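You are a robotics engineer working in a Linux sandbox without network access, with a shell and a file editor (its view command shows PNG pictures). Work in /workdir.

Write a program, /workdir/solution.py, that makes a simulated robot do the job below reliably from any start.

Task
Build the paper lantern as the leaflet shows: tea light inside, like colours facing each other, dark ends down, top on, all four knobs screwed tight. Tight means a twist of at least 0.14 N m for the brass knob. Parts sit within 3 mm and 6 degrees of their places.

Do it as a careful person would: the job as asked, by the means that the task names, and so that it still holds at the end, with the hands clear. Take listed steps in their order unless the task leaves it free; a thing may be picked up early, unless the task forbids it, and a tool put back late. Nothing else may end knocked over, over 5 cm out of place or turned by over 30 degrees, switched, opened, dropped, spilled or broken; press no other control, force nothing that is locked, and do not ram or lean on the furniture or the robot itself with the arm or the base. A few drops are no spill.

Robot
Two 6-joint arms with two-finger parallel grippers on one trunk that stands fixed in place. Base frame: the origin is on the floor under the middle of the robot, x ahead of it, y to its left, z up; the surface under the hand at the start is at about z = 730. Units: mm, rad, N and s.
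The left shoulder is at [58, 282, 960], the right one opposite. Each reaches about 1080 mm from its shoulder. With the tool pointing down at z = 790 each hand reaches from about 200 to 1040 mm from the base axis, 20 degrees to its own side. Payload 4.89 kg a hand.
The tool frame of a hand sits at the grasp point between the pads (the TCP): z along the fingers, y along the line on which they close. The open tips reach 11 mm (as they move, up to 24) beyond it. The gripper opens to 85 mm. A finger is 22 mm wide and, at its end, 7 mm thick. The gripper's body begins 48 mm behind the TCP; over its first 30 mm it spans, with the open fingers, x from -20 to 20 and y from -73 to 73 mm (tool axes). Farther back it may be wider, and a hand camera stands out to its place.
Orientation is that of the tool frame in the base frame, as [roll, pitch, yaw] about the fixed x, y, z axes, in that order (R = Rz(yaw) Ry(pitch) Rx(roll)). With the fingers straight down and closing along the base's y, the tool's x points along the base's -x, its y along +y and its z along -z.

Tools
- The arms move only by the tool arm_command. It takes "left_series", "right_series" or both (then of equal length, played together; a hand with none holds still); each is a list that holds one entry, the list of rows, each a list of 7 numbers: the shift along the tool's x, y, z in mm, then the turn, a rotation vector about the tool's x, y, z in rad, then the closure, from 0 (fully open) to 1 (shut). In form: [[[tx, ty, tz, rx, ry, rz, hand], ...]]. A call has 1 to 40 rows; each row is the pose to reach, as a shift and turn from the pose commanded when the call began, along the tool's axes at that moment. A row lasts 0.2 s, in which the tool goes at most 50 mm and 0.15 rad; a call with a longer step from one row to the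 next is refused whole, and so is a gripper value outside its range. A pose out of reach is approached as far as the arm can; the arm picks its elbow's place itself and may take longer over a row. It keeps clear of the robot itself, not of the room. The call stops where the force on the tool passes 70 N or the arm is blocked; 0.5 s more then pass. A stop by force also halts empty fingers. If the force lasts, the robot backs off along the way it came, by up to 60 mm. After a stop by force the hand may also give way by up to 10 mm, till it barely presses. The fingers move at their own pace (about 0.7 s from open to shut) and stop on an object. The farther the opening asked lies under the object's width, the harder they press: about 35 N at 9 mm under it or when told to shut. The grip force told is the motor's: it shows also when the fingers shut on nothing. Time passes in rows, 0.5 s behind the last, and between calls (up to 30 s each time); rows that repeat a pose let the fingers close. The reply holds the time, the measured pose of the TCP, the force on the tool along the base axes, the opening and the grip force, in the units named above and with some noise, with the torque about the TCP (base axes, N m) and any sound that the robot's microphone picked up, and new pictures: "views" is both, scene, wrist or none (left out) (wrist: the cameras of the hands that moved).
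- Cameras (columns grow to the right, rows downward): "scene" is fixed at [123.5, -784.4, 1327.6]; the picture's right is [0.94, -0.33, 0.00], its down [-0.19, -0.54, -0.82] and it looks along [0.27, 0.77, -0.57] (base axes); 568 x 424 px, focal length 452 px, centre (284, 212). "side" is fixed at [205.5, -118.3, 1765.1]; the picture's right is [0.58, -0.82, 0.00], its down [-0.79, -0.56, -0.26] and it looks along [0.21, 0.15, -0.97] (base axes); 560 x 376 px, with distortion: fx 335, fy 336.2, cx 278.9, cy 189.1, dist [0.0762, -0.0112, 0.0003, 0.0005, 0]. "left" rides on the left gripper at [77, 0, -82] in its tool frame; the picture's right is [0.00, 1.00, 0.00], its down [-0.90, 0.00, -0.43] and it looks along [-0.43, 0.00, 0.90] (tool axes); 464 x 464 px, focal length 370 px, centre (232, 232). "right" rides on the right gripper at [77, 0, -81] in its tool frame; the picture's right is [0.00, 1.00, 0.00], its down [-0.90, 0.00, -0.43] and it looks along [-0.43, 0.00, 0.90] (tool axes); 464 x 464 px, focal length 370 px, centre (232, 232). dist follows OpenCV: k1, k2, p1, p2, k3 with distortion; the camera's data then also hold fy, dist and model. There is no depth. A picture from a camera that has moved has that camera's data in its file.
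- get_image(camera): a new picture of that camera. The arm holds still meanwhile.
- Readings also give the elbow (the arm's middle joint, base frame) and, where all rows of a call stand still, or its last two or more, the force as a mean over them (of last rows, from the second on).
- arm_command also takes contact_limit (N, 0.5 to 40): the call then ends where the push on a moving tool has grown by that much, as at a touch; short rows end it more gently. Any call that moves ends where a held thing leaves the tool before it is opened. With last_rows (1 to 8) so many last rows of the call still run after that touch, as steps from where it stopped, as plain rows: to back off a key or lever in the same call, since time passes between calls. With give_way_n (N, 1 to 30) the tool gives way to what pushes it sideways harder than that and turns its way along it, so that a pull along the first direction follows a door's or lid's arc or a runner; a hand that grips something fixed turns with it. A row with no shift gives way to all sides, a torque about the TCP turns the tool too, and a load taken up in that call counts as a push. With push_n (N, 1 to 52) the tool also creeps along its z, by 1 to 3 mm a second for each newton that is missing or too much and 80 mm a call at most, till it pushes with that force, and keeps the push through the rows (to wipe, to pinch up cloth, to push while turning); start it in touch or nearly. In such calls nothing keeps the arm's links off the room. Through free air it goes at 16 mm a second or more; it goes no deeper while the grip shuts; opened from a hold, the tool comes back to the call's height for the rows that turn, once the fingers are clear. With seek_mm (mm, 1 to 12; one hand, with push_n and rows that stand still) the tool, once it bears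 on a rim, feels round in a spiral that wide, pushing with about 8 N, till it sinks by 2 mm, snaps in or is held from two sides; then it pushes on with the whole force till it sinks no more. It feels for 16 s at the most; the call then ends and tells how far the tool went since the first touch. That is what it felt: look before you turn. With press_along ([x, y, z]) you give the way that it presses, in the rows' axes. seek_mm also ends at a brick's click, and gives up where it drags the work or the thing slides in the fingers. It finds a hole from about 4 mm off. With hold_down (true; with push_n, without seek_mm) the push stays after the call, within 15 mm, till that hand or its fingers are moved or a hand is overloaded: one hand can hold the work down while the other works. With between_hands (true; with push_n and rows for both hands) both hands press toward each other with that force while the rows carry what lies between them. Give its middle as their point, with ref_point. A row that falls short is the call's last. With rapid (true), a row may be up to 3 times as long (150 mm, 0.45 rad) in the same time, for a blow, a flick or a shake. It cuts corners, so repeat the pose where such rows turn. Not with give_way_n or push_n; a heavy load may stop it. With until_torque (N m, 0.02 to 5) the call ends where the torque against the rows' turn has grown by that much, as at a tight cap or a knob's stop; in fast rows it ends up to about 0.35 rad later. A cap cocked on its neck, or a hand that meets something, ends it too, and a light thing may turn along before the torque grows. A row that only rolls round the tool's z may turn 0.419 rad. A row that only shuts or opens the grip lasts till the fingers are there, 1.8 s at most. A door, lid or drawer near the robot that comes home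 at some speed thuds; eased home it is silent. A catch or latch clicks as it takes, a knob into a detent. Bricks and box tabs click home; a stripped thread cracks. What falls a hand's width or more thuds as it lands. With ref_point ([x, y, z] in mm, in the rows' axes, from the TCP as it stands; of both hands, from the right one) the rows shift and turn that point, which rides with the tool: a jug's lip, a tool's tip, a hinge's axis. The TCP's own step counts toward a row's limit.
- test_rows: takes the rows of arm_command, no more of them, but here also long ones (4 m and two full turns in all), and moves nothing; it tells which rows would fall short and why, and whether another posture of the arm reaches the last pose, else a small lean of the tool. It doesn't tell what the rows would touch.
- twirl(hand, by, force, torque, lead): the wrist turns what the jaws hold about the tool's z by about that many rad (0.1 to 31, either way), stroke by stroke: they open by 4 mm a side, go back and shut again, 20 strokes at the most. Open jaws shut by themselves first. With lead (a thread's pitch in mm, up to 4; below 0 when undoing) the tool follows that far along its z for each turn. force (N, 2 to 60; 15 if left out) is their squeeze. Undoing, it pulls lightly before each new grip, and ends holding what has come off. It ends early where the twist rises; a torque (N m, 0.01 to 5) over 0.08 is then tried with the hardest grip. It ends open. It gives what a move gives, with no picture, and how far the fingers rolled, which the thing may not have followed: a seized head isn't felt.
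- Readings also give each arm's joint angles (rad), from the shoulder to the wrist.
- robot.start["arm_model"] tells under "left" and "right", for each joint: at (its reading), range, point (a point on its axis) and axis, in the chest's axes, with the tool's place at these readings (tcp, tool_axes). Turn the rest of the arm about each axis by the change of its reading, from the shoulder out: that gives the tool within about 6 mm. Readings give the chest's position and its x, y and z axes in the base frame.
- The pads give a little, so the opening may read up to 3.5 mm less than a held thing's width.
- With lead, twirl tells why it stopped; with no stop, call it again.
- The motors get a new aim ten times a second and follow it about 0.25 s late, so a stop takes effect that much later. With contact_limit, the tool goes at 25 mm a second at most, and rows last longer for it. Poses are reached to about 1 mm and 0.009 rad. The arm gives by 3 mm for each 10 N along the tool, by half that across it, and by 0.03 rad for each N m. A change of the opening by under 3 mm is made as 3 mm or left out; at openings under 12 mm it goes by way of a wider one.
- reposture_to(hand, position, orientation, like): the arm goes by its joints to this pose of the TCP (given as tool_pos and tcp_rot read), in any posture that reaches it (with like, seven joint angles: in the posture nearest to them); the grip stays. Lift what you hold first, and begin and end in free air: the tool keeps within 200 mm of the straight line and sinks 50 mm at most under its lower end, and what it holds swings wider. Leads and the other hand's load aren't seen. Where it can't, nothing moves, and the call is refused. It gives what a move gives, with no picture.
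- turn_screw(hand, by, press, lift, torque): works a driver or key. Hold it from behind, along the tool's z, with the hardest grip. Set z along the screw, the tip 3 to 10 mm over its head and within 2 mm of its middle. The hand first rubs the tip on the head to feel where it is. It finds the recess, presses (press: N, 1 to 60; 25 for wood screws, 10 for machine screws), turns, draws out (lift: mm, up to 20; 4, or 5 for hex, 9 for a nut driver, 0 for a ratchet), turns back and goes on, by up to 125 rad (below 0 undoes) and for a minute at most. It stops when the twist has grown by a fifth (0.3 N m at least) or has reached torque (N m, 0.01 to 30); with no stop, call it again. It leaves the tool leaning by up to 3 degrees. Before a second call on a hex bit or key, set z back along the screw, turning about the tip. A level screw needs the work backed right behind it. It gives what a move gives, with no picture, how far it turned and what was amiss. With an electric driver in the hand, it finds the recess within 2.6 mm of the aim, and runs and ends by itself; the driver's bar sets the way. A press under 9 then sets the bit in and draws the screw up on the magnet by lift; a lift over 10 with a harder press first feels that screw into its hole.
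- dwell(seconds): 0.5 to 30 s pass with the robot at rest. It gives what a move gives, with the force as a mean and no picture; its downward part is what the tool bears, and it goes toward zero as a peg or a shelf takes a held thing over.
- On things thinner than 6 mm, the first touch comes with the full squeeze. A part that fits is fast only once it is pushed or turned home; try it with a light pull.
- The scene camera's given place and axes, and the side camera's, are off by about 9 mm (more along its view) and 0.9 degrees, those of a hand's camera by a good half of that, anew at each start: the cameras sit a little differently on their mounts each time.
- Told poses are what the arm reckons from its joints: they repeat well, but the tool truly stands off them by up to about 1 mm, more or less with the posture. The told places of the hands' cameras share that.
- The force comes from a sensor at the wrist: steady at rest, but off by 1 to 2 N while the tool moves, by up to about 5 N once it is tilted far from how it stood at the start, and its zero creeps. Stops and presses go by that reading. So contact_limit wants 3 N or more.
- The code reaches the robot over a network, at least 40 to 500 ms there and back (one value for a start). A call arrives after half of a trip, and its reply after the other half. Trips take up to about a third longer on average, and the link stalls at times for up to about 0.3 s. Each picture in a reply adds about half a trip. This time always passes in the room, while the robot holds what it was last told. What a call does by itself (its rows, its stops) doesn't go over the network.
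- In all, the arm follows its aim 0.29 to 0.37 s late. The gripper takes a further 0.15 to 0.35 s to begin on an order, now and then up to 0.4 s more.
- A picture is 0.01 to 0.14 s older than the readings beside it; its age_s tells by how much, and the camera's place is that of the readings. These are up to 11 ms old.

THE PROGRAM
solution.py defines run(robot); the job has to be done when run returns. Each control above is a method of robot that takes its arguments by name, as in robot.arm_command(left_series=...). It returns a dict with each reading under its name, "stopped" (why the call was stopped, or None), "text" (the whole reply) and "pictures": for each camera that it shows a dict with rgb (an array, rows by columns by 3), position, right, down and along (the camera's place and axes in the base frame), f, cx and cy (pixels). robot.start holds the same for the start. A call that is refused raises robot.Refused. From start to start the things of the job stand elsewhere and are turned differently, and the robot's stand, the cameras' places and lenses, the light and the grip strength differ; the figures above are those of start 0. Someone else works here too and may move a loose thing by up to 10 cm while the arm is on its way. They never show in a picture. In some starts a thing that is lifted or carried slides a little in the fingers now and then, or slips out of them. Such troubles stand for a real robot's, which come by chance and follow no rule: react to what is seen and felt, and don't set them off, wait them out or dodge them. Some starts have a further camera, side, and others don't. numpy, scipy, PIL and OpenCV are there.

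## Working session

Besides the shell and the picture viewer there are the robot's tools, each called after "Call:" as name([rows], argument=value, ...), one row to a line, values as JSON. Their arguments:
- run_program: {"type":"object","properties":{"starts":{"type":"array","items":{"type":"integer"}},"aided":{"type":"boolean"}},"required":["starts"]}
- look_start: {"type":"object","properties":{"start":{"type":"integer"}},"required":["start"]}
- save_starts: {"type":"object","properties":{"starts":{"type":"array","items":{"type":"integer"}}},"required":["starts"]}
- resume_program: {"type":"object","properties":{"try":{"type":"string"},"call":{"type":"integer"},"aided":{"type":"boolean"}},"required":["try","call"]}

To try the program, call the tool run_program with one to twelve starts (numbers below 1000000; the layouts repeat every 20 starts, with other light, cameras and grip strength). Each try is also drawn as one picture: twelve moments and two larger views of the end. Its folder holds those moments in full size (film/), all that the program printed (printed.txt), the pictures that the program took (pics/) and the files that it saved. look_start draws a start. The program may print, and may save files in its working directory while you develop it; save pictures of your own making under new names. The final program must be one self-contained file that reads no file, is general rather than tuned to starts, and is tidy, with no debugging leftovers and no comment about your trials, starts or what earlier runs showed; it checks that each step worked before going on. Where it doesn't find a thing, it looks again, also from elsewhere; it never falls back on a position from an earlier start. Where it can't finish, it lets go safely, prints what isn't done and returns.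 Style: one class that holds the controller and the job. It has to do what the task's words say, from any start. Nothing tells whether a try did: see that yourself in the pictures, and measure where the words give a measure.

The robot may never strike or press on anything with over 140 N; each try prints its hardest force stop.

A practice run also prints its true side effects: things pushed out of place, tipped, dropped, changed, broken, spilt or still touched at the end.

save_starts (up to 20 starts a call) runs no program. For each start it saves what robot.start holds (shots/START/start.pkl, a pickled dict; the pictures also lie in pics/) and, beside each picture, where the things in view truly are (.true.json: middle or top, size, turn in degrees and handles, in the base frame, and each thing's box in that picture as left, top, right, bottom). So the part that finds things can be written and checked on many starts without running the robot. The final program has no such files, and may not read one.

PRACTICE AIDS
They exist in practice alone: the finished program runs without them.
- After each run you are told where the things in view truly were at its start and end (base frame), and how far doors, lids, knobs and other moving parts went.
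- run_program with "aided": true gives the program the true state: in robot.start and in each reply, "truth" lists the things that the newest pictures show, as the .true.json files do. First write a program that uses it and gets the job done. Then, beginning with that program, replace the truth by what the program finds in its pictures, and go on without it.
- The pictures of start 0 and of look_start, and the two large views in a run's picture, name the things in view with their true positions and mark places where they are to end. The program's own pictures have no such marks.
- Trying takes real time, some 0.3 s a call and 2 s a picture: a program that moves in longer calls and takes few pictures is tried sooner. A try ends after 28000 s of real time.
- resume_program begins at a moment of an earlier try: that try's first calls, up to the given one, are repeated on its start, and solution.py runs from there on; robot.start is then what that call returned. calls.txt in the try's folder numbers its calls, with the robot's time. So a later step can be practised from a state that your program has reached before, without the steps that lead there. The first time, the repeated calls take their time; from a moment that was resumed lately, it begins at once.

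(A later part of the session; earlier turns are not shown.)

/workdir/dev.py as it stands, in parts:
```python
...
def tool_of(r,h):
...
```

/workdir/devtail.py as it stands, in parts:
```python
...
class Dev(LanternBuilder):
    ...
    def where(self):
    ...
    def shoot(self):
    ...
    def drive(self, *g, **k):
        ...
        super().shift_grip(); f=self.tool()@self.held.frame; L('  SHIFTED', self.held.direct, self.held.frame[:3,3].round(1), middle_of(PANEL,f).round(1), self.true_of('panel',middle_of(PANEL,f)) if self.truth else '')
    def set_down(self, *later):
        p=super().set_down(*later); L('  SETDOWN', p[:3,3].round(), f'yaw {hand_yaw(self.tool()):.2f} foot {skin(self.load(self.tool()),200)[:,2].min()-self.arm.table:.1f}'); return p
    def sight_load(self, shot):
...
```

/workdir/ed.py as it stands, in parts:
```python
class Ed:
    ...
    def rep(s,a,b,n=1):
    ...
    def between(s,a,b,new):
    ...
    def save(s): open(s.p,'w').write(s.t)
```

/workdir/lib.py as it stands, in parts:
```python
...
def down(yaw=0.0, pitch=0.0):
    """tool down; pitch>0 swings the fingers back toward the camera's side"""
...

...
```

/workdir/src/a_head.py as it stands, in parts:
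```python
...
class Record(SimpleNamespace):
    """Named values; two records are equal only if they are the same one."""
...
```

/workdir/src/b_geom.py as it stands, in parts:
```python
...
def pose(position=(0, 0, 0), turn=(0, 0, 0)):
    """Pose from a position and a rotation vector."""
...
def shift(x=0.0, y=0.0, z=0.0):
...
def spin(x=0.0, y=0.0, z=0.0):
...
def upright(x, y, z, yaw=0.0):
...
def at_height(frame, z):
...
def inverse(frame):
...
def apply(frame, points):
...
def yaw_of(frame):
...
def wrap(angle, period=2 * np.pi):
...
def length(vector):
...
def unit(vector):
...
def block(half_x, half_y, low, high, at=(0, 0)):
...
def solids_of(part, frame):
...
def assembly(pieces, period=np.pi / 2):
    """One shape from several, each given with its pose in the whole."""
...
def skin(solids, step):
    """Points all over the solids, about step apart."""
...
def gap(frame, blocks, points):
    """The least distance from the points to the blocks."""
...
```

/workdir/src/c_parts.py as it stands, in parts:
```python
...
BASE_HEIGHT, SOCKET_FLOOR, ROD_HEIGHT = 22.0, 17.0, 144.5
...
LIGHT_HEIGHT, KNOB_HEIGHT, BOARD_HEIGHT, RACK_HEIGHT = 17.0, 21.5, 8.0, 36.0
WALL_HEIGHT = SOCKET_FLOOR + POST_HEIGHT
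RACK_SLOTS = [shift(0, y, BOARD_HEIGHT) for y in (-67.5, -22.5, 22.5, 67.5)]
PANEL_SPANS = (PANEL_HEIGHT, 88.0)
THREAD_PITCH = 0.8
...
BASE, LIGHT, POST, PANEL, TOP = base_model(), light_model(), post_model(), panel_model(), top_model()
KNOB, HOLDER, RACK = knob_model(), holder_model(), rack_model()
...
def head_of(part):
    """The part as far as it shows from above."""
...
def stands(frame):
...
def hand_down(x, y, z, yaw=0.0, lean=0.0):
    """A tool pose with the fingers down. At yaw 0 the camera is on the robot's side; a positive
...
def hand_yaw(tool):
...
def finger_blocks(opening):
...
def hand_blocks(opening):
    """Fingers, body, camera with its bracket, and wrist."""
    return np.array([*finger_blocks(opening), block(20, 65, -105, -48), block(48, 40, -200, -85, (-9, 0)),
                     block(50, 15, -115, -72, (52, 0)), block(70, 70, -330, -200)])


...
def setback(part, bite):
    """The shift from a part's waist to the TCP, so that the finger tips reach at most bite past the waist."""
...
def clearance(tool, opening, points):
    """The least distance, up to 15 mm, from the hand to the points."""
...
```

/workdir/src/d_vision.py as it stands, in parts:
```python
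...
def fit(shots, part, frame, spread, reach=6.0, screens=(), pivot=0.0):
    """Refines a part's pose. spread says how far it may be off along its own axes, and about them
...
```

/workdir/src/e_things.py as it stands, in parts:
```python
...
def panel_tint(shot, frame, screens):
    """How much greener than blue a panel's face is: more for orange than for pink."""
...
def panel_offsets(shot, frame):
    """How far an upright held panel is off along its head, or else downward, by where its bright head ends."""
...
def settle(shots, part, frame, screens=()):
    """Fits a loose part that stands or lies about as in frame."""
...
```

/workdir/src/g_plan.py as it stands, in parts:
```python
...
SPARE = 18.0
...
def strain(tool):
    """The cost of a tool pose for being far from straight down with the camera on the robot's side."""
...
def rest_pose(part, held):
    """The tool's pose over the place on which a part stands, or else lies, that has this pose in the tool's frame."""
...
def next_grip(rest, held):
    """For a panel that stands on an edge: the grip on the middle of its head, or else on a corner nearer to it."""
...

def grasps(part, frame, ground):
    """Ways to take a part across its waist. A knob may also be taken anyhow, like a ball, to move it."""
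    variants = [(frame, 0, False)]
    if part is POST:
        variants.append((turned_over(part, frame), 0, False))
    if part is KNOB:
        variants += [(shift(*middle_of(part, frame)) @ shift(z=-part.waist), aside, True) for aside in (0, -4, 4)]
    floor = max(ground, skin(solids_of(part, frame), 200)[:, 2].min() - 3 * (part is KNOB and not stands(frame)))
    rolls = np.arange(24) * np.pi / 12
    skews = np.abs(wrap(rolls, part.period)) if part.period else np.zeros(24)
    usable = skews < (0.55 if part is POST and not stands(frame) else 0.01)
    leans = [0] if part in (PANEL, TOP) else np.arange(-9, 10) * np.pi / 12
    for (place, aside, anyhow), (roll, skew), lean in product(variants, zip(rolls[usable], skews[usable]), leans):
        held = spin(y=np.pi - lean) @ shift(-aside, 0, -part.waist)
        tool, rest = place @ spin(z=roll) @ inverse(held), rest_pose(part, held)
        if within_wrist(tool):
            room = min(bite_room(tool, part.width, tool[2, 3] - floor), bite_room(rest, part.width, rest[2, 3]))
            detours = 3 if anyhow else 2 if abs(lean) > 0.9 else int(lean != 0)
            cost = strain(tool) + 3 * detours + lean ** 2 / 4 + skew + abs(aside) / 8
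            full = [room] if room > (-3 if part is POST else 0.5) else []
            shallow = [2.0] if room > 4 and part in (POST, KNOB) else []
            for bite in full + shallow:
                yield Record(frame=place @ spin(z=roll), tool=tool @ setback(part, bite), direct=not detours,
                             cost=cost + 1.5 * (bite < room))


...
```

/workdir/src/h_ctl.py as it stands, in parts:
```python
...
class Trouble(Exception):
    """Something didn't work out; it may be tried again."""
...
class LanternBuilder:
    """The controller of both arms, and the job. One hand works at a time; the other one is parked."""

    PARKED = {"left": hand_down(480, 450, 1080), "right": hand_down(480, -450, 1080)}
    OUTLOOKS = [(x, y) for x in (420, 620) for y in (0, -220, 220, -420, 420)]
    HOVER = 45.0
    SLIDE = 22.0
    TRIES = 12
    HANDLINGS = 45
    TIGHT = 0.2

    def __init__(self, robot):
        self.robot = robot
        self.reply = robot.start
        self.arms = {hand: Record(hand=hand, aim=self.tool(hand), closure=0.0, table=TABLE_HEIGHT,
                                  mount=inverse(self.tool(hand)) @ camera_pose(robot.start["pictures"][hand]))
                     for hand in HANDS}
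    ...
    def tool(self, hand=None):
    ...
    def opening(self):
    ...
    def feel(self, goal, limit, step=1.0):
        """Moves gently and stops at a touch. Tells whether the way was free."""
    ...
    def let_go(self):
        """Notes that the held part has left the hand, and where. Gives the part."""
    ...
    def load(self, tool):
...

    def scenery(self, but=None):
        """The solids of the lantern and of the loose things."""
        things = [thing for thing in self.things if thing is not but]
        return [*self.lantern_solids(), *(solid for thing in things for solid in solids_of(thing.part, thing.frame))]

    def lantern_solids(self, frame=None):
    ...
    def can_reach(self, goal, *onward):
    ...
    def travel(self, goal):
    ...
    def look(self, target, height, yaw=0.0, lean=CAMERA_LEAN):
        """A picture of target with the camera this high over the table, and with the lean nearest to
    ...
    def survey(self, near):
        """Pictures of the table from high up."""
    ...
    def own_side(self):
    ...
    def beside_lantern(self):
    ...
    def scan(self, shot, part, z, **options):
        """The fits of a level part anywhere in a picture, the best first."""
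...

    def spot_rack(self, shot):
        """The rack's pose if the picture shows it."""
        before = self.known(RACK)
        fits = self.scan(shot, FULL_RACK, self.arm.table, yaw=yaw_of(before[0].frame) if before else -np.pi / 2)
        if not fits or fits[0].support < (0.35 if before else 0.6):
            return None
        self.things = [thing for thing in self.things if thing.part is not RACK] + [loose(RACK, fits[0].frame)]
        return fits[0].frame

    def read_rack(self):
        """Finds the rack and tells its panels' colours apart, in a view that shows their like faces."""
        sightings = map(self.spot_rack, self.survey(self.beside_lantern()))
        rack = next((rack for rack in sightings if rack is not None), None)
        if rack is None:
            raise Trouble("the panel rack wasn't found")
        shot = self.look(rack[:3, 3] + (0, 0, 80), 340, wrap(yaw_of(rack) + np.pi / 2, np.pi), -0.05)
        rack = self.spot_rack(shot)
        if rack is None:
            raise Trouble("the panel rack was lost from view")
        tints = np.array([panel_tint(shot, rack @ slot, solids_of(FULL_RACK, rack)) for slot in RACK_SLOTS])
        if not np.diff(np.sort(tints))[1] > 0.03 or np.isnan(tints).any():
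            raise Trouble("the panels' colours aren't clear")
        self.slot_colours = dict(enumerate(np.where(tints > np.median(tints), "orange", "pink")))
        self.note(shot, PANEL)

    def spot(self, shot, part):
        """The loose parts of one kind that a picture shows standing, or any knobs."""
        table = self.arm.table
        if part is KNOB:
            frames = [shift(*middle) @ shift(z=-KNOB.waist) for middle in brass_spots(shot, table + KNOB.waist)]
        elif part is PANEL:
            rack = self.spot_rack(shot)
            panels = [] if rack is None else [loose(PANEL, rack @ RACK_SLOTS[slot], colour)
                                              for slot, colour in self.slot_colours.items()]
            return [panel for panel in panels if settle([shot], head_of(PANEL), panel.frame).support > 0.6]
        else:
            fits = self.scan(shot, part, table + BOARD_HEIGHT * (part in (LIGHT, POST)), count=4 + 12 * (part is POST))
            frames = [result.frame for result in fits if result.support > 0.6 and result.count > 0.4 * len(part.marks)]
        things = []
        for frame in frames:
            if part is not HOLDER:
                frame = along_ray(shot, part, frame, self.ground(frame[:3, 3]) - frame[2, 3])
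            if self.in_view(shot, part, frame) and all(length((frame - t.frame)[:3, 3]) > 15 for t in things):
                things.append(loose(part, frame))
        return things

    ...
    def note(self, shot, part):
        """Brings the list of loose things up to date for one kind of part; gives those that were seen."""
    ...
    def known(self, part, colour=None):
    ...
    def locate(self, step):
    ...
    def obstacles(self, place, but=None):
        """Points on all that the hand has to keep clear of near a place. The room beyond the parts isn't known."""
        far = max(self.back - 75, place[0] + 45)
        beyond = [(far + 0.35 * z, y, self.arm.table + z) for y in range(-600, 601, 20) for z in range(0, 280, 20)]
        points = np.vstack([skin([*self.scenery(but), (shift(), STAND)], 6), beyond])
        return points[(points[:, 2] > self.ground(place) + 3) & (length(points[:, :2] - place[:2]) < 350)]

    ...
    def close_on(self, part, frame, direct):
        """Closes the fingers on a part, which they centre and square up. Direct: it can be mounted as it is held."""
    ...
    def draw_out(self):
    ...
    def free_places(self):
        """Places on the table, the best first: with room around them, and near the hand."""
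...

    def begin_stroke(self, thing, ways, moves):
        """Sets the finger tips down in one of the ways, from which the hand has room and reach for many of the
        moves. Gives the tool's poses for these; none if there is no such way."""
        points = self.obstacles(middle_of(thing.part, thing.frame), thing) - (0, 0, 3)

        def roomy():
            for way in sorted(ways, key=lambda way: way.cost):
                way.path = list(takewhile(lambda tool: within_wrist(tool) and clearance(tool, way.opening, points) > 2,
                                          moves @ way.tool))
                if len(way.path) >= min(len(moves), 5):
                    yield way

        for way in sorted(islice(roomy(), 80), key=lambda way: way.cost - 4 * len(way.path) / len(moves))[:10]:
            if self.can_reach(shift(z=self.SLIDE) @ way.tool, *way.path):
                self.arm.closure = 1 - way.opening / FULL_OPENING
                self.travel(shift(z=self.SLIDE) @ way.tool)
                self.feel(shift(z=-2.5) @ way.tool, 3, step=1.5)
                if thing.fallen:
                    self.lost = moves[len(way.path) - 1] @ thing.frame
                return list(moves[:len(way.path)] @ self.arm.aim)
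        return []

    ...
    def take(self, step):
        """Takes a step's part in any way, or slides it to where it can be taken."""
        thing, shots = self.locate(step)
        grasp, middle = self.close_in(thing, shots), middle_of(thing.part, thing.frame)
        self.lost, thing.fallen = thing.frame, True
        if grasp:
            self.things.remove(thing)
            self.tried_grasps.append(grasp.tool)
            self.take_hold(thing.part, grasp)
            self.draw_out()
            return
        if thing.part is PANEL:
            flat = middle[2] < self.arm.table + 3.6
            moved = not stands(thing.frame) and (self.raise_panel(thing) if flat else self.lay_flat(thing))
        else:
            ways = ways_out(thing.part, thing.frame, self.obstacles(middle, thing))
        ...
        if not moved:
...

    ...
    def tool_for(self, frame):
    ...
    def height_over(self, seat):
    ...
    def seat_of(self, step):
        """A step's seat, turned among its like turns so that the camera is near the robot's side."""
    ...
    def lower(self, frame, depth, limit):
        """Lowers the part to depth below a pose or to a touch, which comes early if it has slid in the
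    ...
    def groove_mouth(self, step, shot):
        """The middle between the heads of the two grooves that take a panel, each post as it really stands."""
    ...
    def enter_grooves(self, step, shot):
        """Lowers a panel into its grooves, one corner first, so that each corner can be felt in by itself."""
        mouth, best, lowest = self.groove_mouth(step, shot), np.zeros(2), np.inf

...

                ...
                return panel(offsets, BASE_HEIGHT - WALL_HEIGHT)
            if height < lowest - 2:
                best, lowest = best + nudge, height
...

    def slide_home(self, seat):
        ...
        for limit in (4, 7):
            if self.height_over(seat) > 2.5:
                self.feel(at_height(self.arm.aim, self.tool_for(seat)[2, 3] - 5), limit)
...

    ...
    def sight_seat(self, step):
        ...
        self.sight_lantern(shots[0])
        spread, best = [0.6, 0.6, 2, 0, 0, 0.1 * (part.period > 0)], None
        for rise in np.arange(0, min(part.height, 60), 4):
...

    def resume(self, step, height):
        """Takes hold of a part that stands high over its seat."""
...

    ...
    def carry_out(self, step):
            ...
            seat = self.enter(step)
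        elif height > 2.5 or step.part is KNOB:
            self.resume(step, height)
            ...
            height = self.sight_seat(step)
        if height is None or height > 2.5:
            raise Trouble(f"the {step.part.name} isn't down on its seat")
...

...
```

View /workdir/v/a.png

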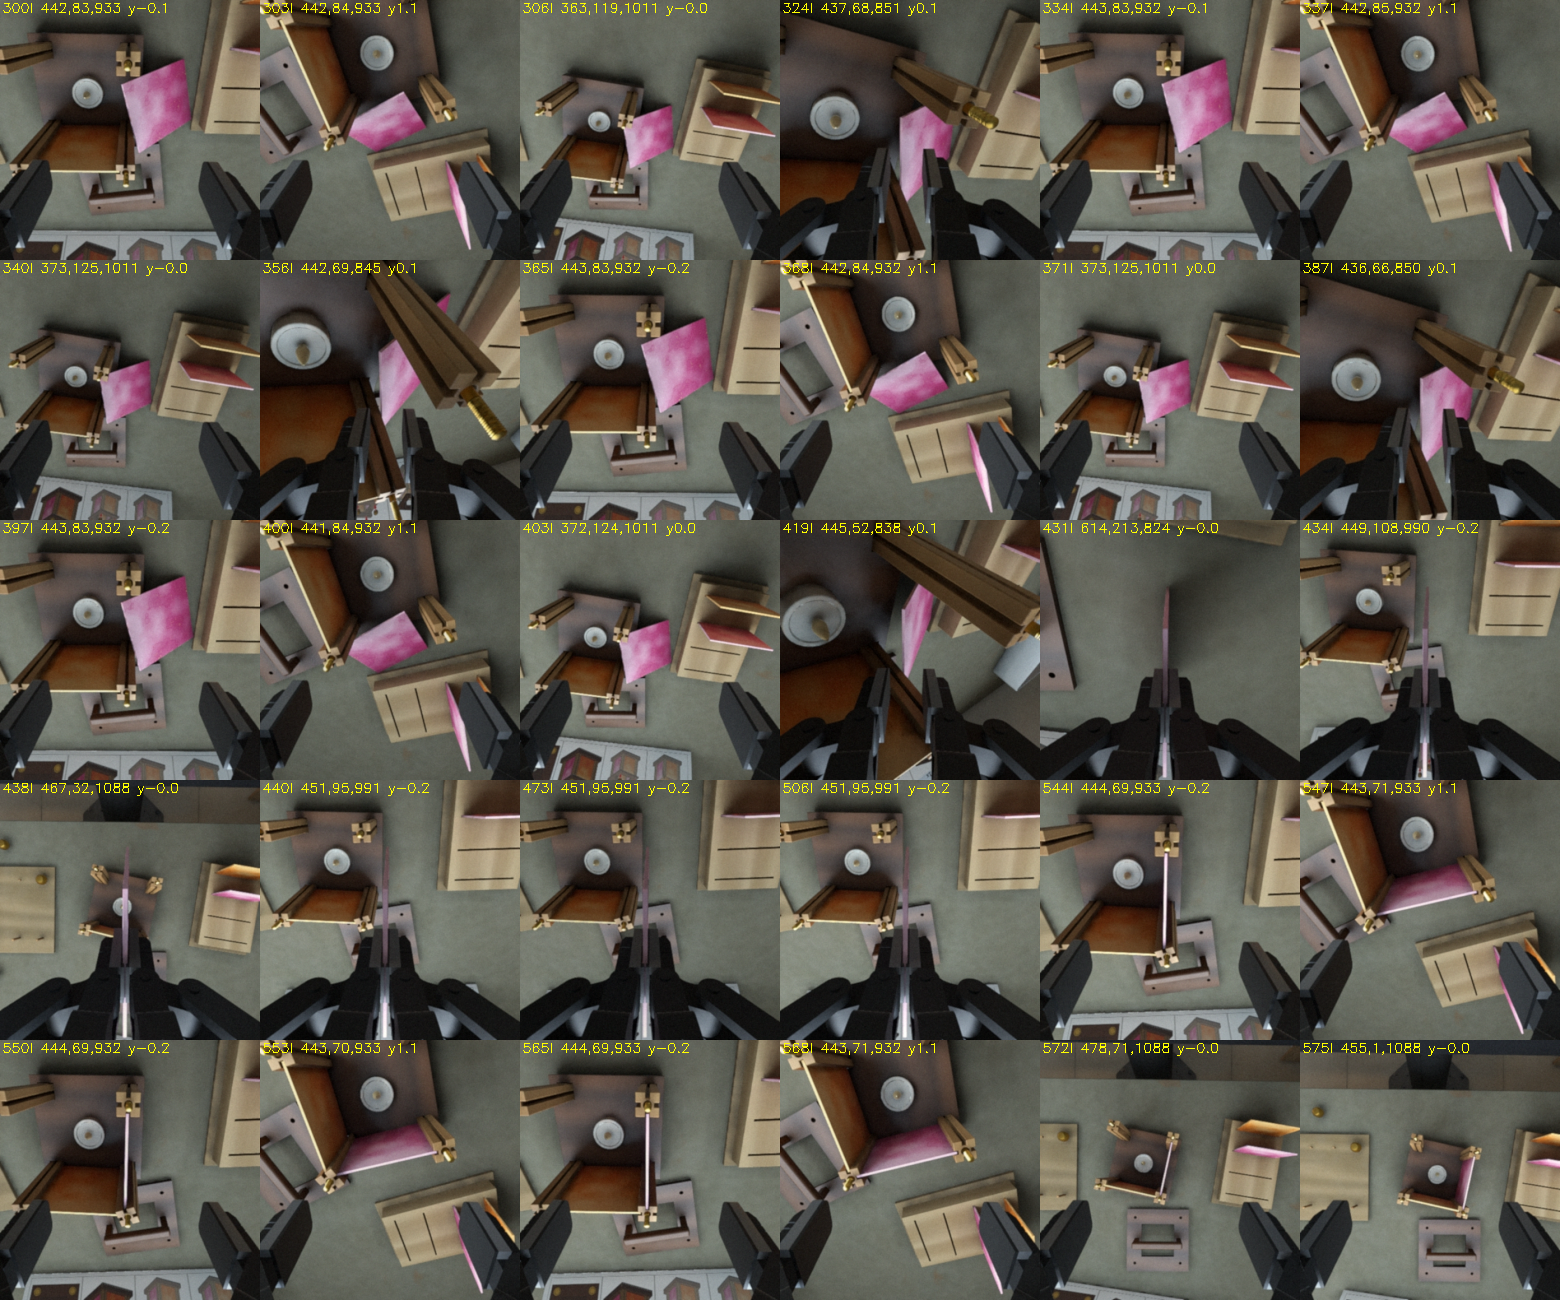

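View /workdir/v/b.png

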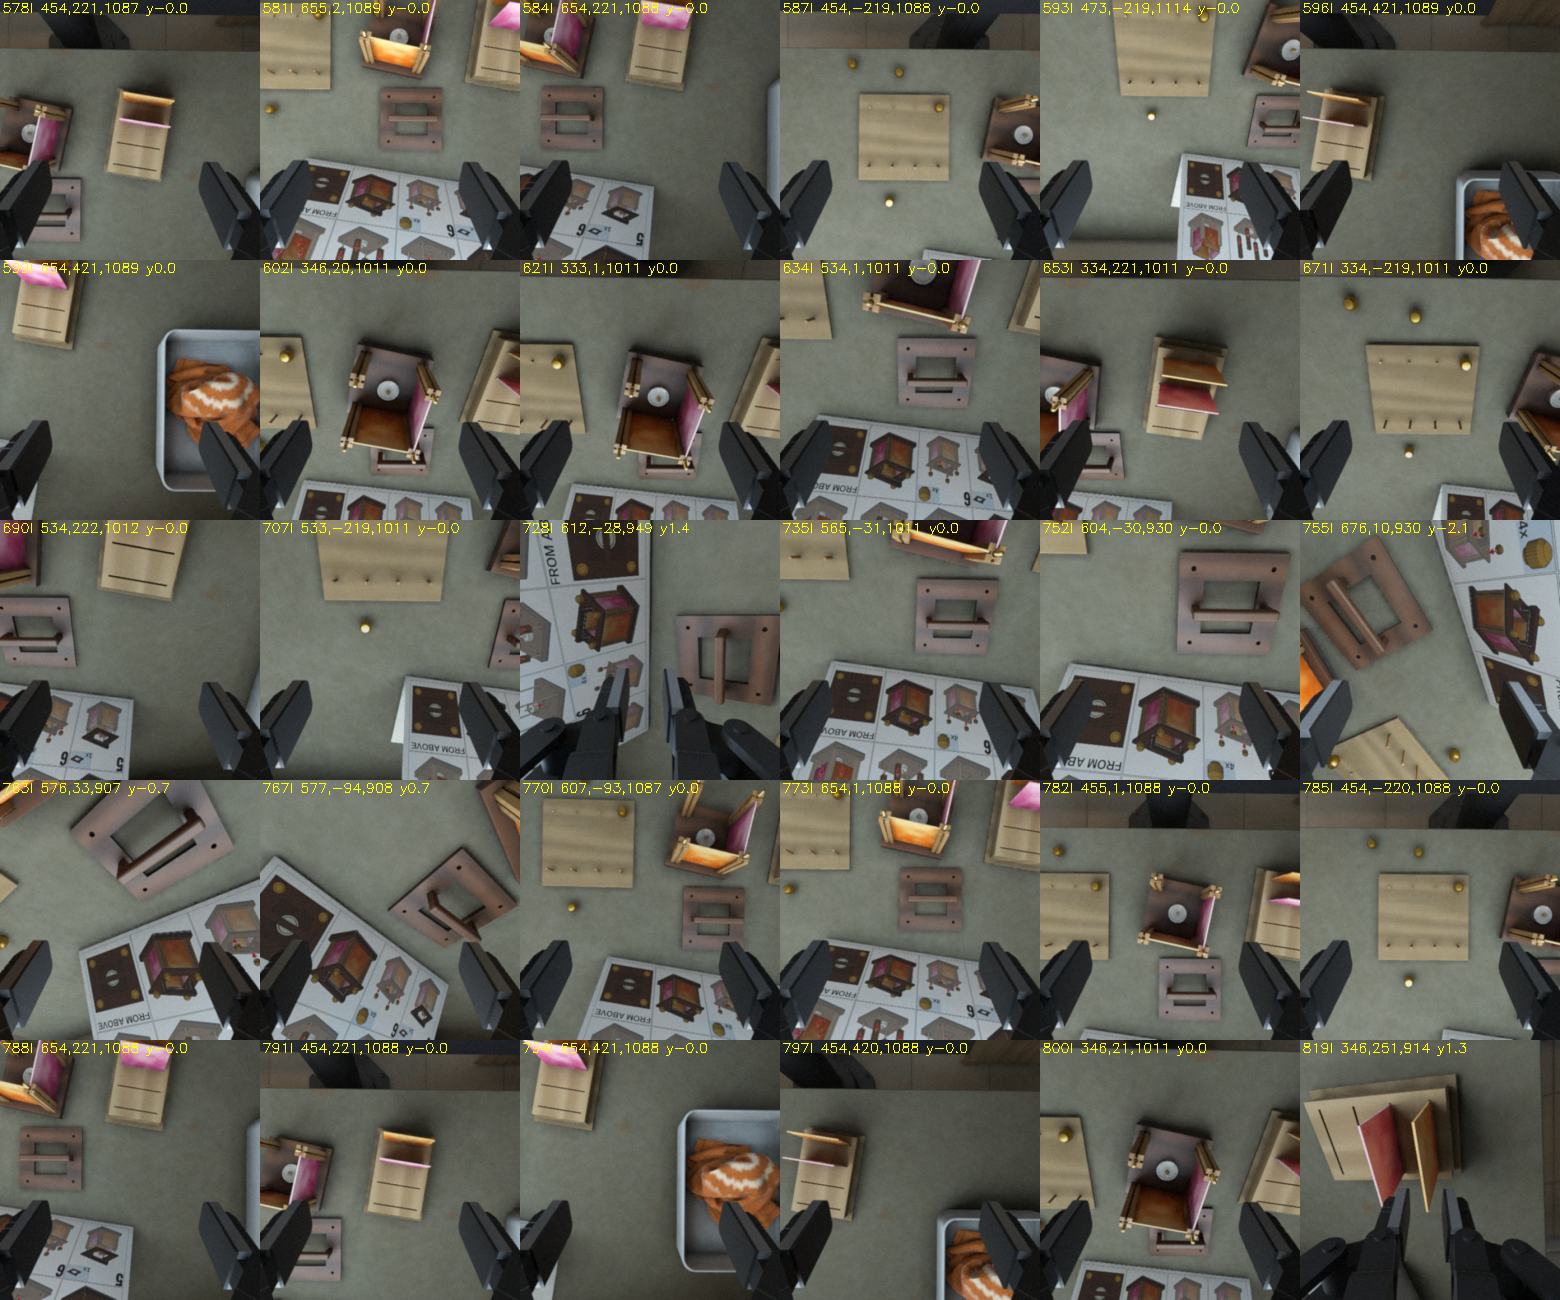

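```bash
cd /workdir && rm -rf old7 && cp -r src old7 && python3 - <<'E'
import pickle,glob,numpy as np
for f in sorted(glob.glob('shots/*/start.pkl'))[:8]:
    s=pickle.load(open(f,'rb')); print(f, s['chest position'], s['arm_model']['right']['point'][0], s['arm_model']['left']['point'][0], s['chest axes'] )
E
grep -n "clearance(\|FULL_RACK\|slot_colours\|next_grip\|rest_pose\|hand_blocks" src/*.py dev*.py
```

```text
shots/0/start.pkl [0.0, 0.1, 959.9] [60.0, -420.0, 0.0] [60.0, 420.0, 0.0] [[1.0, 0.0, 0.0], [0.0, 1.0, 0.0], [0.0, 0.0, 1.0]]
shots/1/start.pkl [-0.1, -0.1, 960.1] [60.0, -420.0, 0.0] [60.0, 420.0, 0.0] [[1.0, 0.0, 0.0], [0.0, 1.0, 0.0], [0.0, 0.0, 1.0]]
shots/10/start.pkl [-0.1, -0.1, 960.0] [60.0, -420.0, 0.0] [60.0, 420.0, 0.0] [[1.0, 0.0004, 0.0], [-0.0004, 1.0, 0.0], [0.0, 0.0, 1.0]]
shots/11/start.pkl [0.0, 0.0, 959.9] [60.0, -420.0, 0.0] [60.0, 420.0, 0.0] [[1.0, 0.0, 0.0], [0.0, 1.0, 0.0], [0.0, 0.0, 1.0]]
shots/12/start.pkl [-0.0, -0.0, 959.9] [60.0, -420.0, 0.0] [60.0, 420.0, 0.0] [[1.0, 0.0, 0.0], [0.0, 1.0, 0.0], [0.0, 0.0, 1.0]]
shots/13/start.pkl [-0.0, -0.1, 960.0] [60.0, -420.0, 0.0] [60.0, 420.0, 0.0] [[1.0, 0.0, 0.0], [0.0, 1.0, 0.0], [0.0, 0.0, 1.0]]
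shots/14/start.pkl [-0.1, 0.1, 959.9] [60.0, -420.0, 0.0] [60.0, 420.0, 0.0] [[1.0, 0.0004, 0.0], [-0.0004, 1.0, 0.0], [0.0, 0.0, 1.0]]
shots/15/start.pkl [-0.2, -0.0, 959.9] [60.0, -420.0, 0.0] [60.0, 420.0, 0.0] [[1.0, 0.0, 0.0], [0.0, 1.0, 0.0], [0.0, 0.0, 1.0]]
src/c_parts.py:94:FULL_RACK = assembly([(RACK, shift()), *((PANEL, slot) for slot in RACK_SLOTS)], np.pi)
src/c_parts.py:183:def hand_blocks(opening):
src/c_parts.py:200:def clearance(tool, opening, points):
src/c_parts.py:204:    return min(gap(shift(), hand_blocks(opening), local[near]), 15.0)
src/g_plan.py:18:def rest_pose(part, held):
src/g_plan.py:27:def next_grip(rest, held):
src/g_plan.py:51:        tool, rest = place @ spin(z=roll) @ inverse(held), rest_pose(part, held)
src/g_plan.py:66:    corners = np.vstack([list(product(*bounds.T)) for bounds in hand_blocks(PINCH_OPENING)])
src/h_ctl.py:36:        self.slot_colours = {}
src/h_ctl.py:108:        hand = np.vstack([skin([(tool, hand_blocks(self.opening())), *self.load(tool)], 60) - tool[:3, 3]
src/h_ctl.py:172:            if clearance(option.tool, FULL_OPENING, points) > 12 and self.can_reach(option.tool):
src/h_ctl.py:246:        fits = self.scan(shot, FULL_RACK, self.arm.table, yaw=yaw_of(before[0].frame) if before else -np.pi / 2)
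src/h_ctl.py:262:        tints = np.array([panel_tint(shot, rack @ slot, solids_of(FULL_RACK, rack)) for slot in RACK_SLOTS])
src/h_ctl.py:265:        self.slot_colours = dict(enumerate(np.where(tints > np.median(tints), "orange", "pink")))
src/h_ctl.py:276:                                              for slot, colour in self.slot_colours.items()]
src/h_ctl.py:417:                grasp.room = min(clearance(grasp.tool @ shift(z=-z), part.width + spare, points)
src/h_ctl.py:495:        part, rest = self.held.part, rest_pose(self.held.part, self.held.frame)
src/h_ctl.py:502:                        and all(clearance(tool, part.width + SPARE, points) > 10 for tool in tools)
src/h_ctl.py:511:        rest = rest_pose(PANEL, self.held.frame)
src/h_ctl.py:512:        panel, grip = rest @ self.held.frame, next_grip(rest, self.held.frame)
src/h_ctl.py:530:                way.path = list(takewhile(lambda tool: within_wrist(tool) and clearance(tool, way.opening, points) > 2,
src/h_ctl.py:586:            if (all(within_wrist(tool) and clearance(tool, TIPPING_OPENING, points) > 4 for tool in tools[1::2])
dev.py:50:    b.can_reach=lambda *goal: True; b.front,b.back=k.get('bounds',(250,900)); b.uses=Counter(); b.tried_grasps=[]; b.homes={t.part:t.frame for t in b.things}; b.slot_colours=k.get('slots',{})
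devtail.py:38:                      bounds=(self.front,self.back), slots=self.slot_colours, things=[(t.part.name,t.frame,t.colour) for t in self.things], built=[(p.name,f) for p,f in self.built], step=getattr(self,'step_name',None),
```

```bash
cd /workdir && cat > fix3.py <<'E'
from ed import Ed
e=Ed('src/c_parts.py')
e.rep('''FULL_RACK = assembly([(RACK, shift()), *((PANEL, slot) for slot in RACK_SLOTS)], np.pi)


def loose(part, frame, colour=None, fallen=False):
    return Record(part=part, frame=frame, colour=colour, fallen=fallen)
''','''

def rack_with(slots):
    """The rack with panels in these slots."""
    return assembly([(RACK, shift()), *((PANEL, RACK_SLOTS[slot]) for slot in slots)], np.pi)


def loose(part, frame, colour=None, fallen=False, slot=None):
    return Record(part=part, frame=frame, colour=colour, fallen=fallen, slot=slot)
''')
e.rep('''RACK_SLOTS = [shift(0, y, BOARD_HEIGHT) for y in (-67.5, -22.5, 22.5, 67.5)]
''','''SLOT_PITCH = 45.0
RACK_SLOTS = [shift(0, (k - 1.5) * SLOT_PITCH, BOARD_HEIGHT) for k in range(4)]
''')
e.rep('''    """Fingers, body, camera with its bracket, and wrist."""
    return np.array([*finger_blocks(opening), block(20, 65, -105, -48), block(48, 40, -200, -85, (-9, 0)),
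                     block(50, 15, -115, -72, (52, 0)), block(70, 70, -330, -200)])
''','''    """Fingers, body, camera with its bracket, and the arm's last link."""
    return np.array([*finger_blocks(opening), block(20, 65, -105, -48), block(48, 40, -200, -85, (-9, 0)),
                     block(50, 15, -115, -72, (52, 0)), block(70, 70, -330, -200)])


def wrist_solid(tool, side):
    """The two links that lead from the forearm to the hand; side is 1 for the left arm and -1 for the right one."""
    frame = shift(*apply(tool, (0, 0, -242)))
    x, y = frame[:2, 3] - (60, 420 * side)
    across = spin(z=np.arctan2(y, x) + side * np.arcsin(134 / max(np.hypot(x, y), 134)))[:3, 1]
    inward = unit(np.cross(across, tool[:3, 2]))
    frame[:3, :3] = np.column_stack([inward, across, np.cross(inward, across)])
    return frame, np.array([block(100, 45, -45, 45, (55, 0)), block(45, 110, -45, 45, (100, 70 * side))])
''')
e.t=e.t[:e.t.index('def clearance(')]+'''def clearance(frame, blocks, points):
    """The least distance, up to 15 mm, from the blocks to the points."""
    local = apply(inverse(frame), points)
    near = np.all((local > blocks.min(axis=(0, 1)) - 15) & (local < blocks.max(axis=(0, 1)) + 15), axis=1)
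    return min(gap(shift(), blocks, local[near]), 15.0)
'''
e.save()

e=Ed('src/g_plan.py')
e.between('def next_grip(','def grasps(','''def next_grip(part, held):
    """The grip that follows when a part has been put down. A lying part is taken leaning toward its head. A panel
    on an edge is taken by the middle of its head, or else by a corner nearer to it."""
    rest = rest_pose(part, held)
    frame = rest @ held
    if part is not PANEL:
        lean = pose(apply(frame, (0, 0, part.waist)), np.cross((0, 0, np.pi / 4), frame[:3, 2]))
        return lean @ hand_down(0, 0, part.grip - part.waist, hand_yaw(rest))
    if stands(frame):
        return frame @ shift(z=PANEL.grip) @ spin(y=np.pi)
    side = 1 if frame[0, 2] > -0.5 else -1
    width, height = PANEL_SPANS[::1 if abs(frame[2, 2]) < 0.5 else -1]
    return shift(side * width / 2, 0, height) @ spin(y=side * np.pi / 4) @ shift(z=-14) @ spin(y=np.pi)


''')
e.save()

e=Ed('src/h_ctl.py')
e.rep("        self.slot_colours = {}\n","        self.slots = dict.fromkeys(range(len(RACK_SLOTS)))\n")
e.rep('''    def scenery(self, but=None):
''','''    def body(self, tool, opening):
        return [(tool, hand_blocks(opening)), wrist_solid(tool, self.own_side())]

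    def room(self, tool, opening, points):
        return min(clearance(*solid, points) for solid in self.body(tool, opening))

    def scenery(self, but=None):
''')
e.rep("skin([(tool, hand_blocks(self.opening())), *self.load(tool)], 60)","skin([*self.body(tool, self.opening()), *self.load(tool)], 60)")
e.t=e.t.replace("if clearance(option.tool","if self.room(option.tool").replace("min(clearance(grasp.tool","min(self.room(grasp.tool").replace("and clearance(tool,","and self.room(tool,")
e.between('    def spot_rack(','    def spot(self','''    def spot_rack(self, shot):
        """The rack's pose if the picture shows it. A find may be off by a slot, so its neighbours are tried too."""
        rack, guesses = rack_with(self.slots), [thing.frame for thing in self.known(RACK)]
        finds = self.scan(shot, rack, self.arm.table, yaw=yaw_of(guesses[0]) if guesses else -np.pi / 2)
        guesses += [found.frame @ shift(y=k * SLOT_PITCH) for found in finds[:2] for k in (0, -1, 1)]
        fits = [fit([shot], rack, at_height(guess, self.arm.table), [3, 3, 0.3, 0, 0, 0.05], 5.5) for guess in guesses]
        best = max(fits, key=lambda result: result.count, default=None)
        if not best or best.support < 0.68 or best.count < 0.5 * len(rack.marks):
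            return None
        self.things = [thing for thing in self.things if thing.part is not RACK] + [loose(RACK, best.frame)]
        return best.frame

    def read_rack(self):
        """Finds the rack and tells its panels' colours apart, in a view that shows their like faces."""
        sightings = map(self.spot_rack, self.survey(self.beside_lantern()))
        rack = next((rack for rack in sightings if rack is not None), None)
        if rack is None:
            raise Trouble("the panel rack wasn't found")
        shot = self.look(rack[:3, 3] + (0, 0, 80), 340, wrap(yaw_of(rack) + np.pi / 2, np.pi), -0.05)
        rack = self.spot_rack(shot)
        if rack is None or min(settle([shot], head_of(PANEL), rack @ slot).support for slot in RACK_SLOTS) < 0.45:
            raise Trouble("the panels aren't all in view")
        screens = solids_of(rack_with(self.slots), rack)
        tints = np.array([panel_tint(shot, rack @ slot, screens) for slot in RACK_SLOTS])
        if not np.diff(np.sort(tints))[1] > 0.03 or np.isnan(tints).any():
            raise Trouble("the panels' colours aren't clear")
        self.slots = dict(enumerate(np.where(tints > np.median(tints), "orange", "pink")))
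        self.note(shot, PANEL)

''')
e.rep('''            panels = [] if rack is None else [loose(PANEL, rack @ RACK_SLOTS[slot], colour)
                                              for slot, colour in self.slot_colours.items()]
            return [panel for panel in panels if settle([shot], head_of(PANEL), panel.frame).support > 0.6]
''','''            return [] if rack is None else [loose(PANEL, rack @ RACK_SLOTS[slot], colour, slot=slot)
                                            for slot, colour in self.slots.items()]
''')
e.rep("(length(points[:, :2] - place[:2]) < 350)","(length(points[:, :2] - place[:2]) < 450)")
e.between('    def set_down(','    def begin_stroke(','''    def set_down(self):
        """Lowers the held part onto a free place, where the hand also has room for the next grip. Gives the place."""
        part, frame = self.held.part, self.held.frame
        rest = rest_pose(part, frame)
        for spot in self.free_places()[:60]:
            points = self.obstacles(spot)
            places = [upright(*spot, yaw) for yaw in np.arange(12) * np.pi / 6]
            for place in sorted(places, key=lambda place: strain(place @ rest)):
                tools = [place @ tool for tool in (shift(z=self.SLIDE) @ rest, rest, next_grip(part, frame))]
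                if (all(map(within_wrist, tools)) and gap(tools[1] @ frame, part.solids[0][1], points) > 10
                        and all(self.room(tool, part.width + SPARE, points) > 10 for tool in tools)
                        and self.can_reach(*tools)):
                    self.travel(tools[0])
                    self.feel(shift(z=-12) @ tools[1], 3)
                    return place
        raise Trouble(f"there is no room to put the {part.name} down")

    def shift_grip(self):
        """Stands the held panel on an edge and moves the parted fingers along it, toward the middle of its head."""
        panel, grip = rest_pose(PANEL, self.held.frame) @ self.held.frame, next_grip(PANEL, self.held.frame)
        place = self.set_down()
        self.let_go()
        self.grip(13)
        self.drive(place @ grip, step=4, rest=2)
        self.close_on(PANEL, place @ panel, stands(panel))
        if self.held.direct:
            shot = self.shoot()
            self.held.frame = self.held.frame @ shift(panel_offsets(shot, shot.tool @ self.held.frame)[0])
        self.draw_out()

''')
e.rep('''        thing, shots = self.locate(step)
''','''        thing, shots = self.locate(step)
        if self.slots.pop(thing.slot, None):
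            self.lost = thing.frame
''')
e.between('''        mouth, best, lowest = self.groove_mouth''','''            if height < lowest - 2:''','''        mouth, best, lowest = self.groove_mouth(step, shot), np.zeros(3), np.inf

        def panel(offsets, z):
            first, second, along = offsets
            return mouth @ upright(along, (first + second) / 2, z, (first - second) / PANEL_SPANS[1])

        for nudge in [np.zeros(3), *(size * way for size in (0.6, -0.6, 1.2, -1.2) for way in np.diag((1, 1, 2.5)))]:
            height = self.lower(panel(best + nudge, 0) @ spin(y=0.045), 6, 3)
            if height < -4.5:
                ends = apply(inverse(mouth) @ self.tool() @ self.held.frame, [(44, 0, 0), (-44, 0, 0)])
                offsets = (*ends[:, 1], best[2] + nudge[2])
                self.feel(self.tool_for(panel(offsets, -10)), 5)
                return panel(offsets, BASE_HEIGHT - WALL_HEIGHT)
''')
e.between('''        spread, best = [0.6, 0.6, 2''','''    def resume(''','''        spread, screens = [0.6, 0.6, 2, 0, 0, 0.1 * (part.period > 0)], self.lantern_solids()
        starts = [*(shift(y=y) for y in (0, -1, 1)), *(shift(z=z) for z in np.arange(4, min(part.height, 60), 4))]
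        fits = [fit(shots, head_of(part), self.seat_of(step) @ start, spread, 3.5, screens) for start in starts]
        heights = np.array([result.frame[2, 3] for result in fits]) - seat[2, 3]
        scores = np.array([result.support for result in fits]) + 0.07 * (np.abs(heights) < self.SEATED)
        return heights[scores.argmax()] if scores.max() > 0.62 else None

''')
e.rep("    SLIDE = 22.0\n","    SLIDE = 22.0\n    SEATED = 2.5\n")
e.rep("if self.height_over(seat) > 2.5:","if self.height_over(seat) > self.SEATED:")
e.rep("elif height > 2.5 or","elif height > self.SEATED or")
e.rep("if height is None or height > 2.5:","if height is None or height > self.SEATED:")
e.save()
e=Ed('devtail.py'); e.rep("slots=self.slot_colours","slots=self.slots").rep("def set_down(self, *later):","def set_down(self):").rep("super().set_down(*later)","super().set_down()").save()
e=Ed('dev.py'); e.rep("b.slot_colours=k.get('slots',{})","b.slots=k.get('slots',{})").save()
E
python3 fix3.py && ./mk.sh final && python3 lint.py && awk 'length>120 {print FILENAME": "FNR": "length}' src/*.py; grep -n "clearance(" src/*.py
cat > q6.py <<'E'
from dev import *
import pickle
s=pickle.load(open('shots/0/start.pkl','rb'))
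for h,side in (('right',-1),('left',1)):
    f,b=wrist_solid(tool_of(s,h),side); print(h,apply(f,[(100,0,0),(100,127*side,0)])-(0,0,960), s['arm_model'][h]['point'][5],s['arm_model'][h]['point'][4])
for part in (KNOB,POST):
  for lean in (0,0.79,-0.79,1.57,-1.57,2.36):
    held=inverse(setback(part,30))@spin(y=np.pi-lean)@shift(z=-part.waist)
    r=rest_pose(part,held); g=next_grip(part,held); print(part.name,lean,'axis',(r@held)[:3,2].round(2),'rest z',r[:3,2].round(2),'next',g[:3,3].round(),g[:3,2].round(2),round(hand_yaw(g),2),round(hand_yaw(r),2))
E
python3 q6.py
```

```text
2076 solution.py
unused globals []
Record unused methods []
Trouble unused methods []
OutOfReach unused methods []
LanternBuilder unused methods ['__init__']
unused record fields []
stored never read []
drive UNDEFINED ['rest', 'step']
src/c_parts.py:215:def clearance(frame, blocks, points):
src/h_ctl.py:103:        return min(clearance(*solid, points) for solid in self.body(tool, opening))
right [[ 404.066 -255.332  361.002]
 [ 415.154 -381.847  361.002]] [404.0, -255.5, 360.9] [415.1, -382.0, 360.9]
left [[518.029 278.775 317.3  ]
 [520.027 405.759 317.3  ]] [518.2, 278.8, 317.4] [520.2, 405.8, 317.4]
knob 0 axis [0. 0. 1.] rest z [-0.  0. -1.] next [ 0.  0. 28.] [ 0.  0. -1.] -0.0 -0.0
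knob 0.79 axis [0. 0. 1.] rest z [-0.71  0.   -0.7 ] next [ 0.  0. 28.] [ 0.  0. -1.] -0.0 -0.0
knob -0.79 axis [-0.  0.  1.] rest z [ 0.71  0.   -0.7 ] next [-0.  0. 28.] [ 0.  0. -1.] -0.0 -0.0
knob 1.57 axis [-1.  0.  0.] rest z [-0.  0. -1.] next [-12.   0.  23.] [ 0.71  0.   -0.71] -0.0 -0.0
knob -1.57 axis [1. 0. 0.] rest z [ 0.  0. -1.] next [12.  0. 23.] [-0.71  0.   -0.71] -0.0 -0.0
knob 2.36 axis [-1.  0.  0.] rest z [-0.71  0.   -0.7 ] next [-12.   0.  23.] [ 0.71  0.   -0.71] -0.0 -0.0
post 0 axis [0. 0. 1.] rest z [-0.  0. -1.] next [  0.   0. 100.] [ 0.  0. -1.] -0.0 -0.0
post 0.79 axis [0. 0. 1.] rest z [-0.71  0.   -0.7 ] next [  0.   0. 100.] [ 0.  0. -1.] -0.0 -0.0
post -0.79 axis [-0.  0.  1.] rest z [ 0.71  0.   -0.7 ] next [ -0.   0. 100.] [ 0.  0. -1.] -0.0 -0.0
post 1.57 axis [-1.  0.  0.] rest z [-0.  0. -1.] next [-7.  0. 16.] [ 0.71  0.   -0.71] -0.0 -0.0
post -1.57 axis [1. 0. 0.] rest z [ 0.  0. -1.] next [ 7.  0. 16.] [-0.71  0.   -0.71] -0.0 -0.0
post 2.36 axis [-1.  0.  0.] rest z [-0.71  0.   -0.7 ] next [-7.  0. 16.] [ 0.71  0.   -0.71] -0.0 -0.0
```

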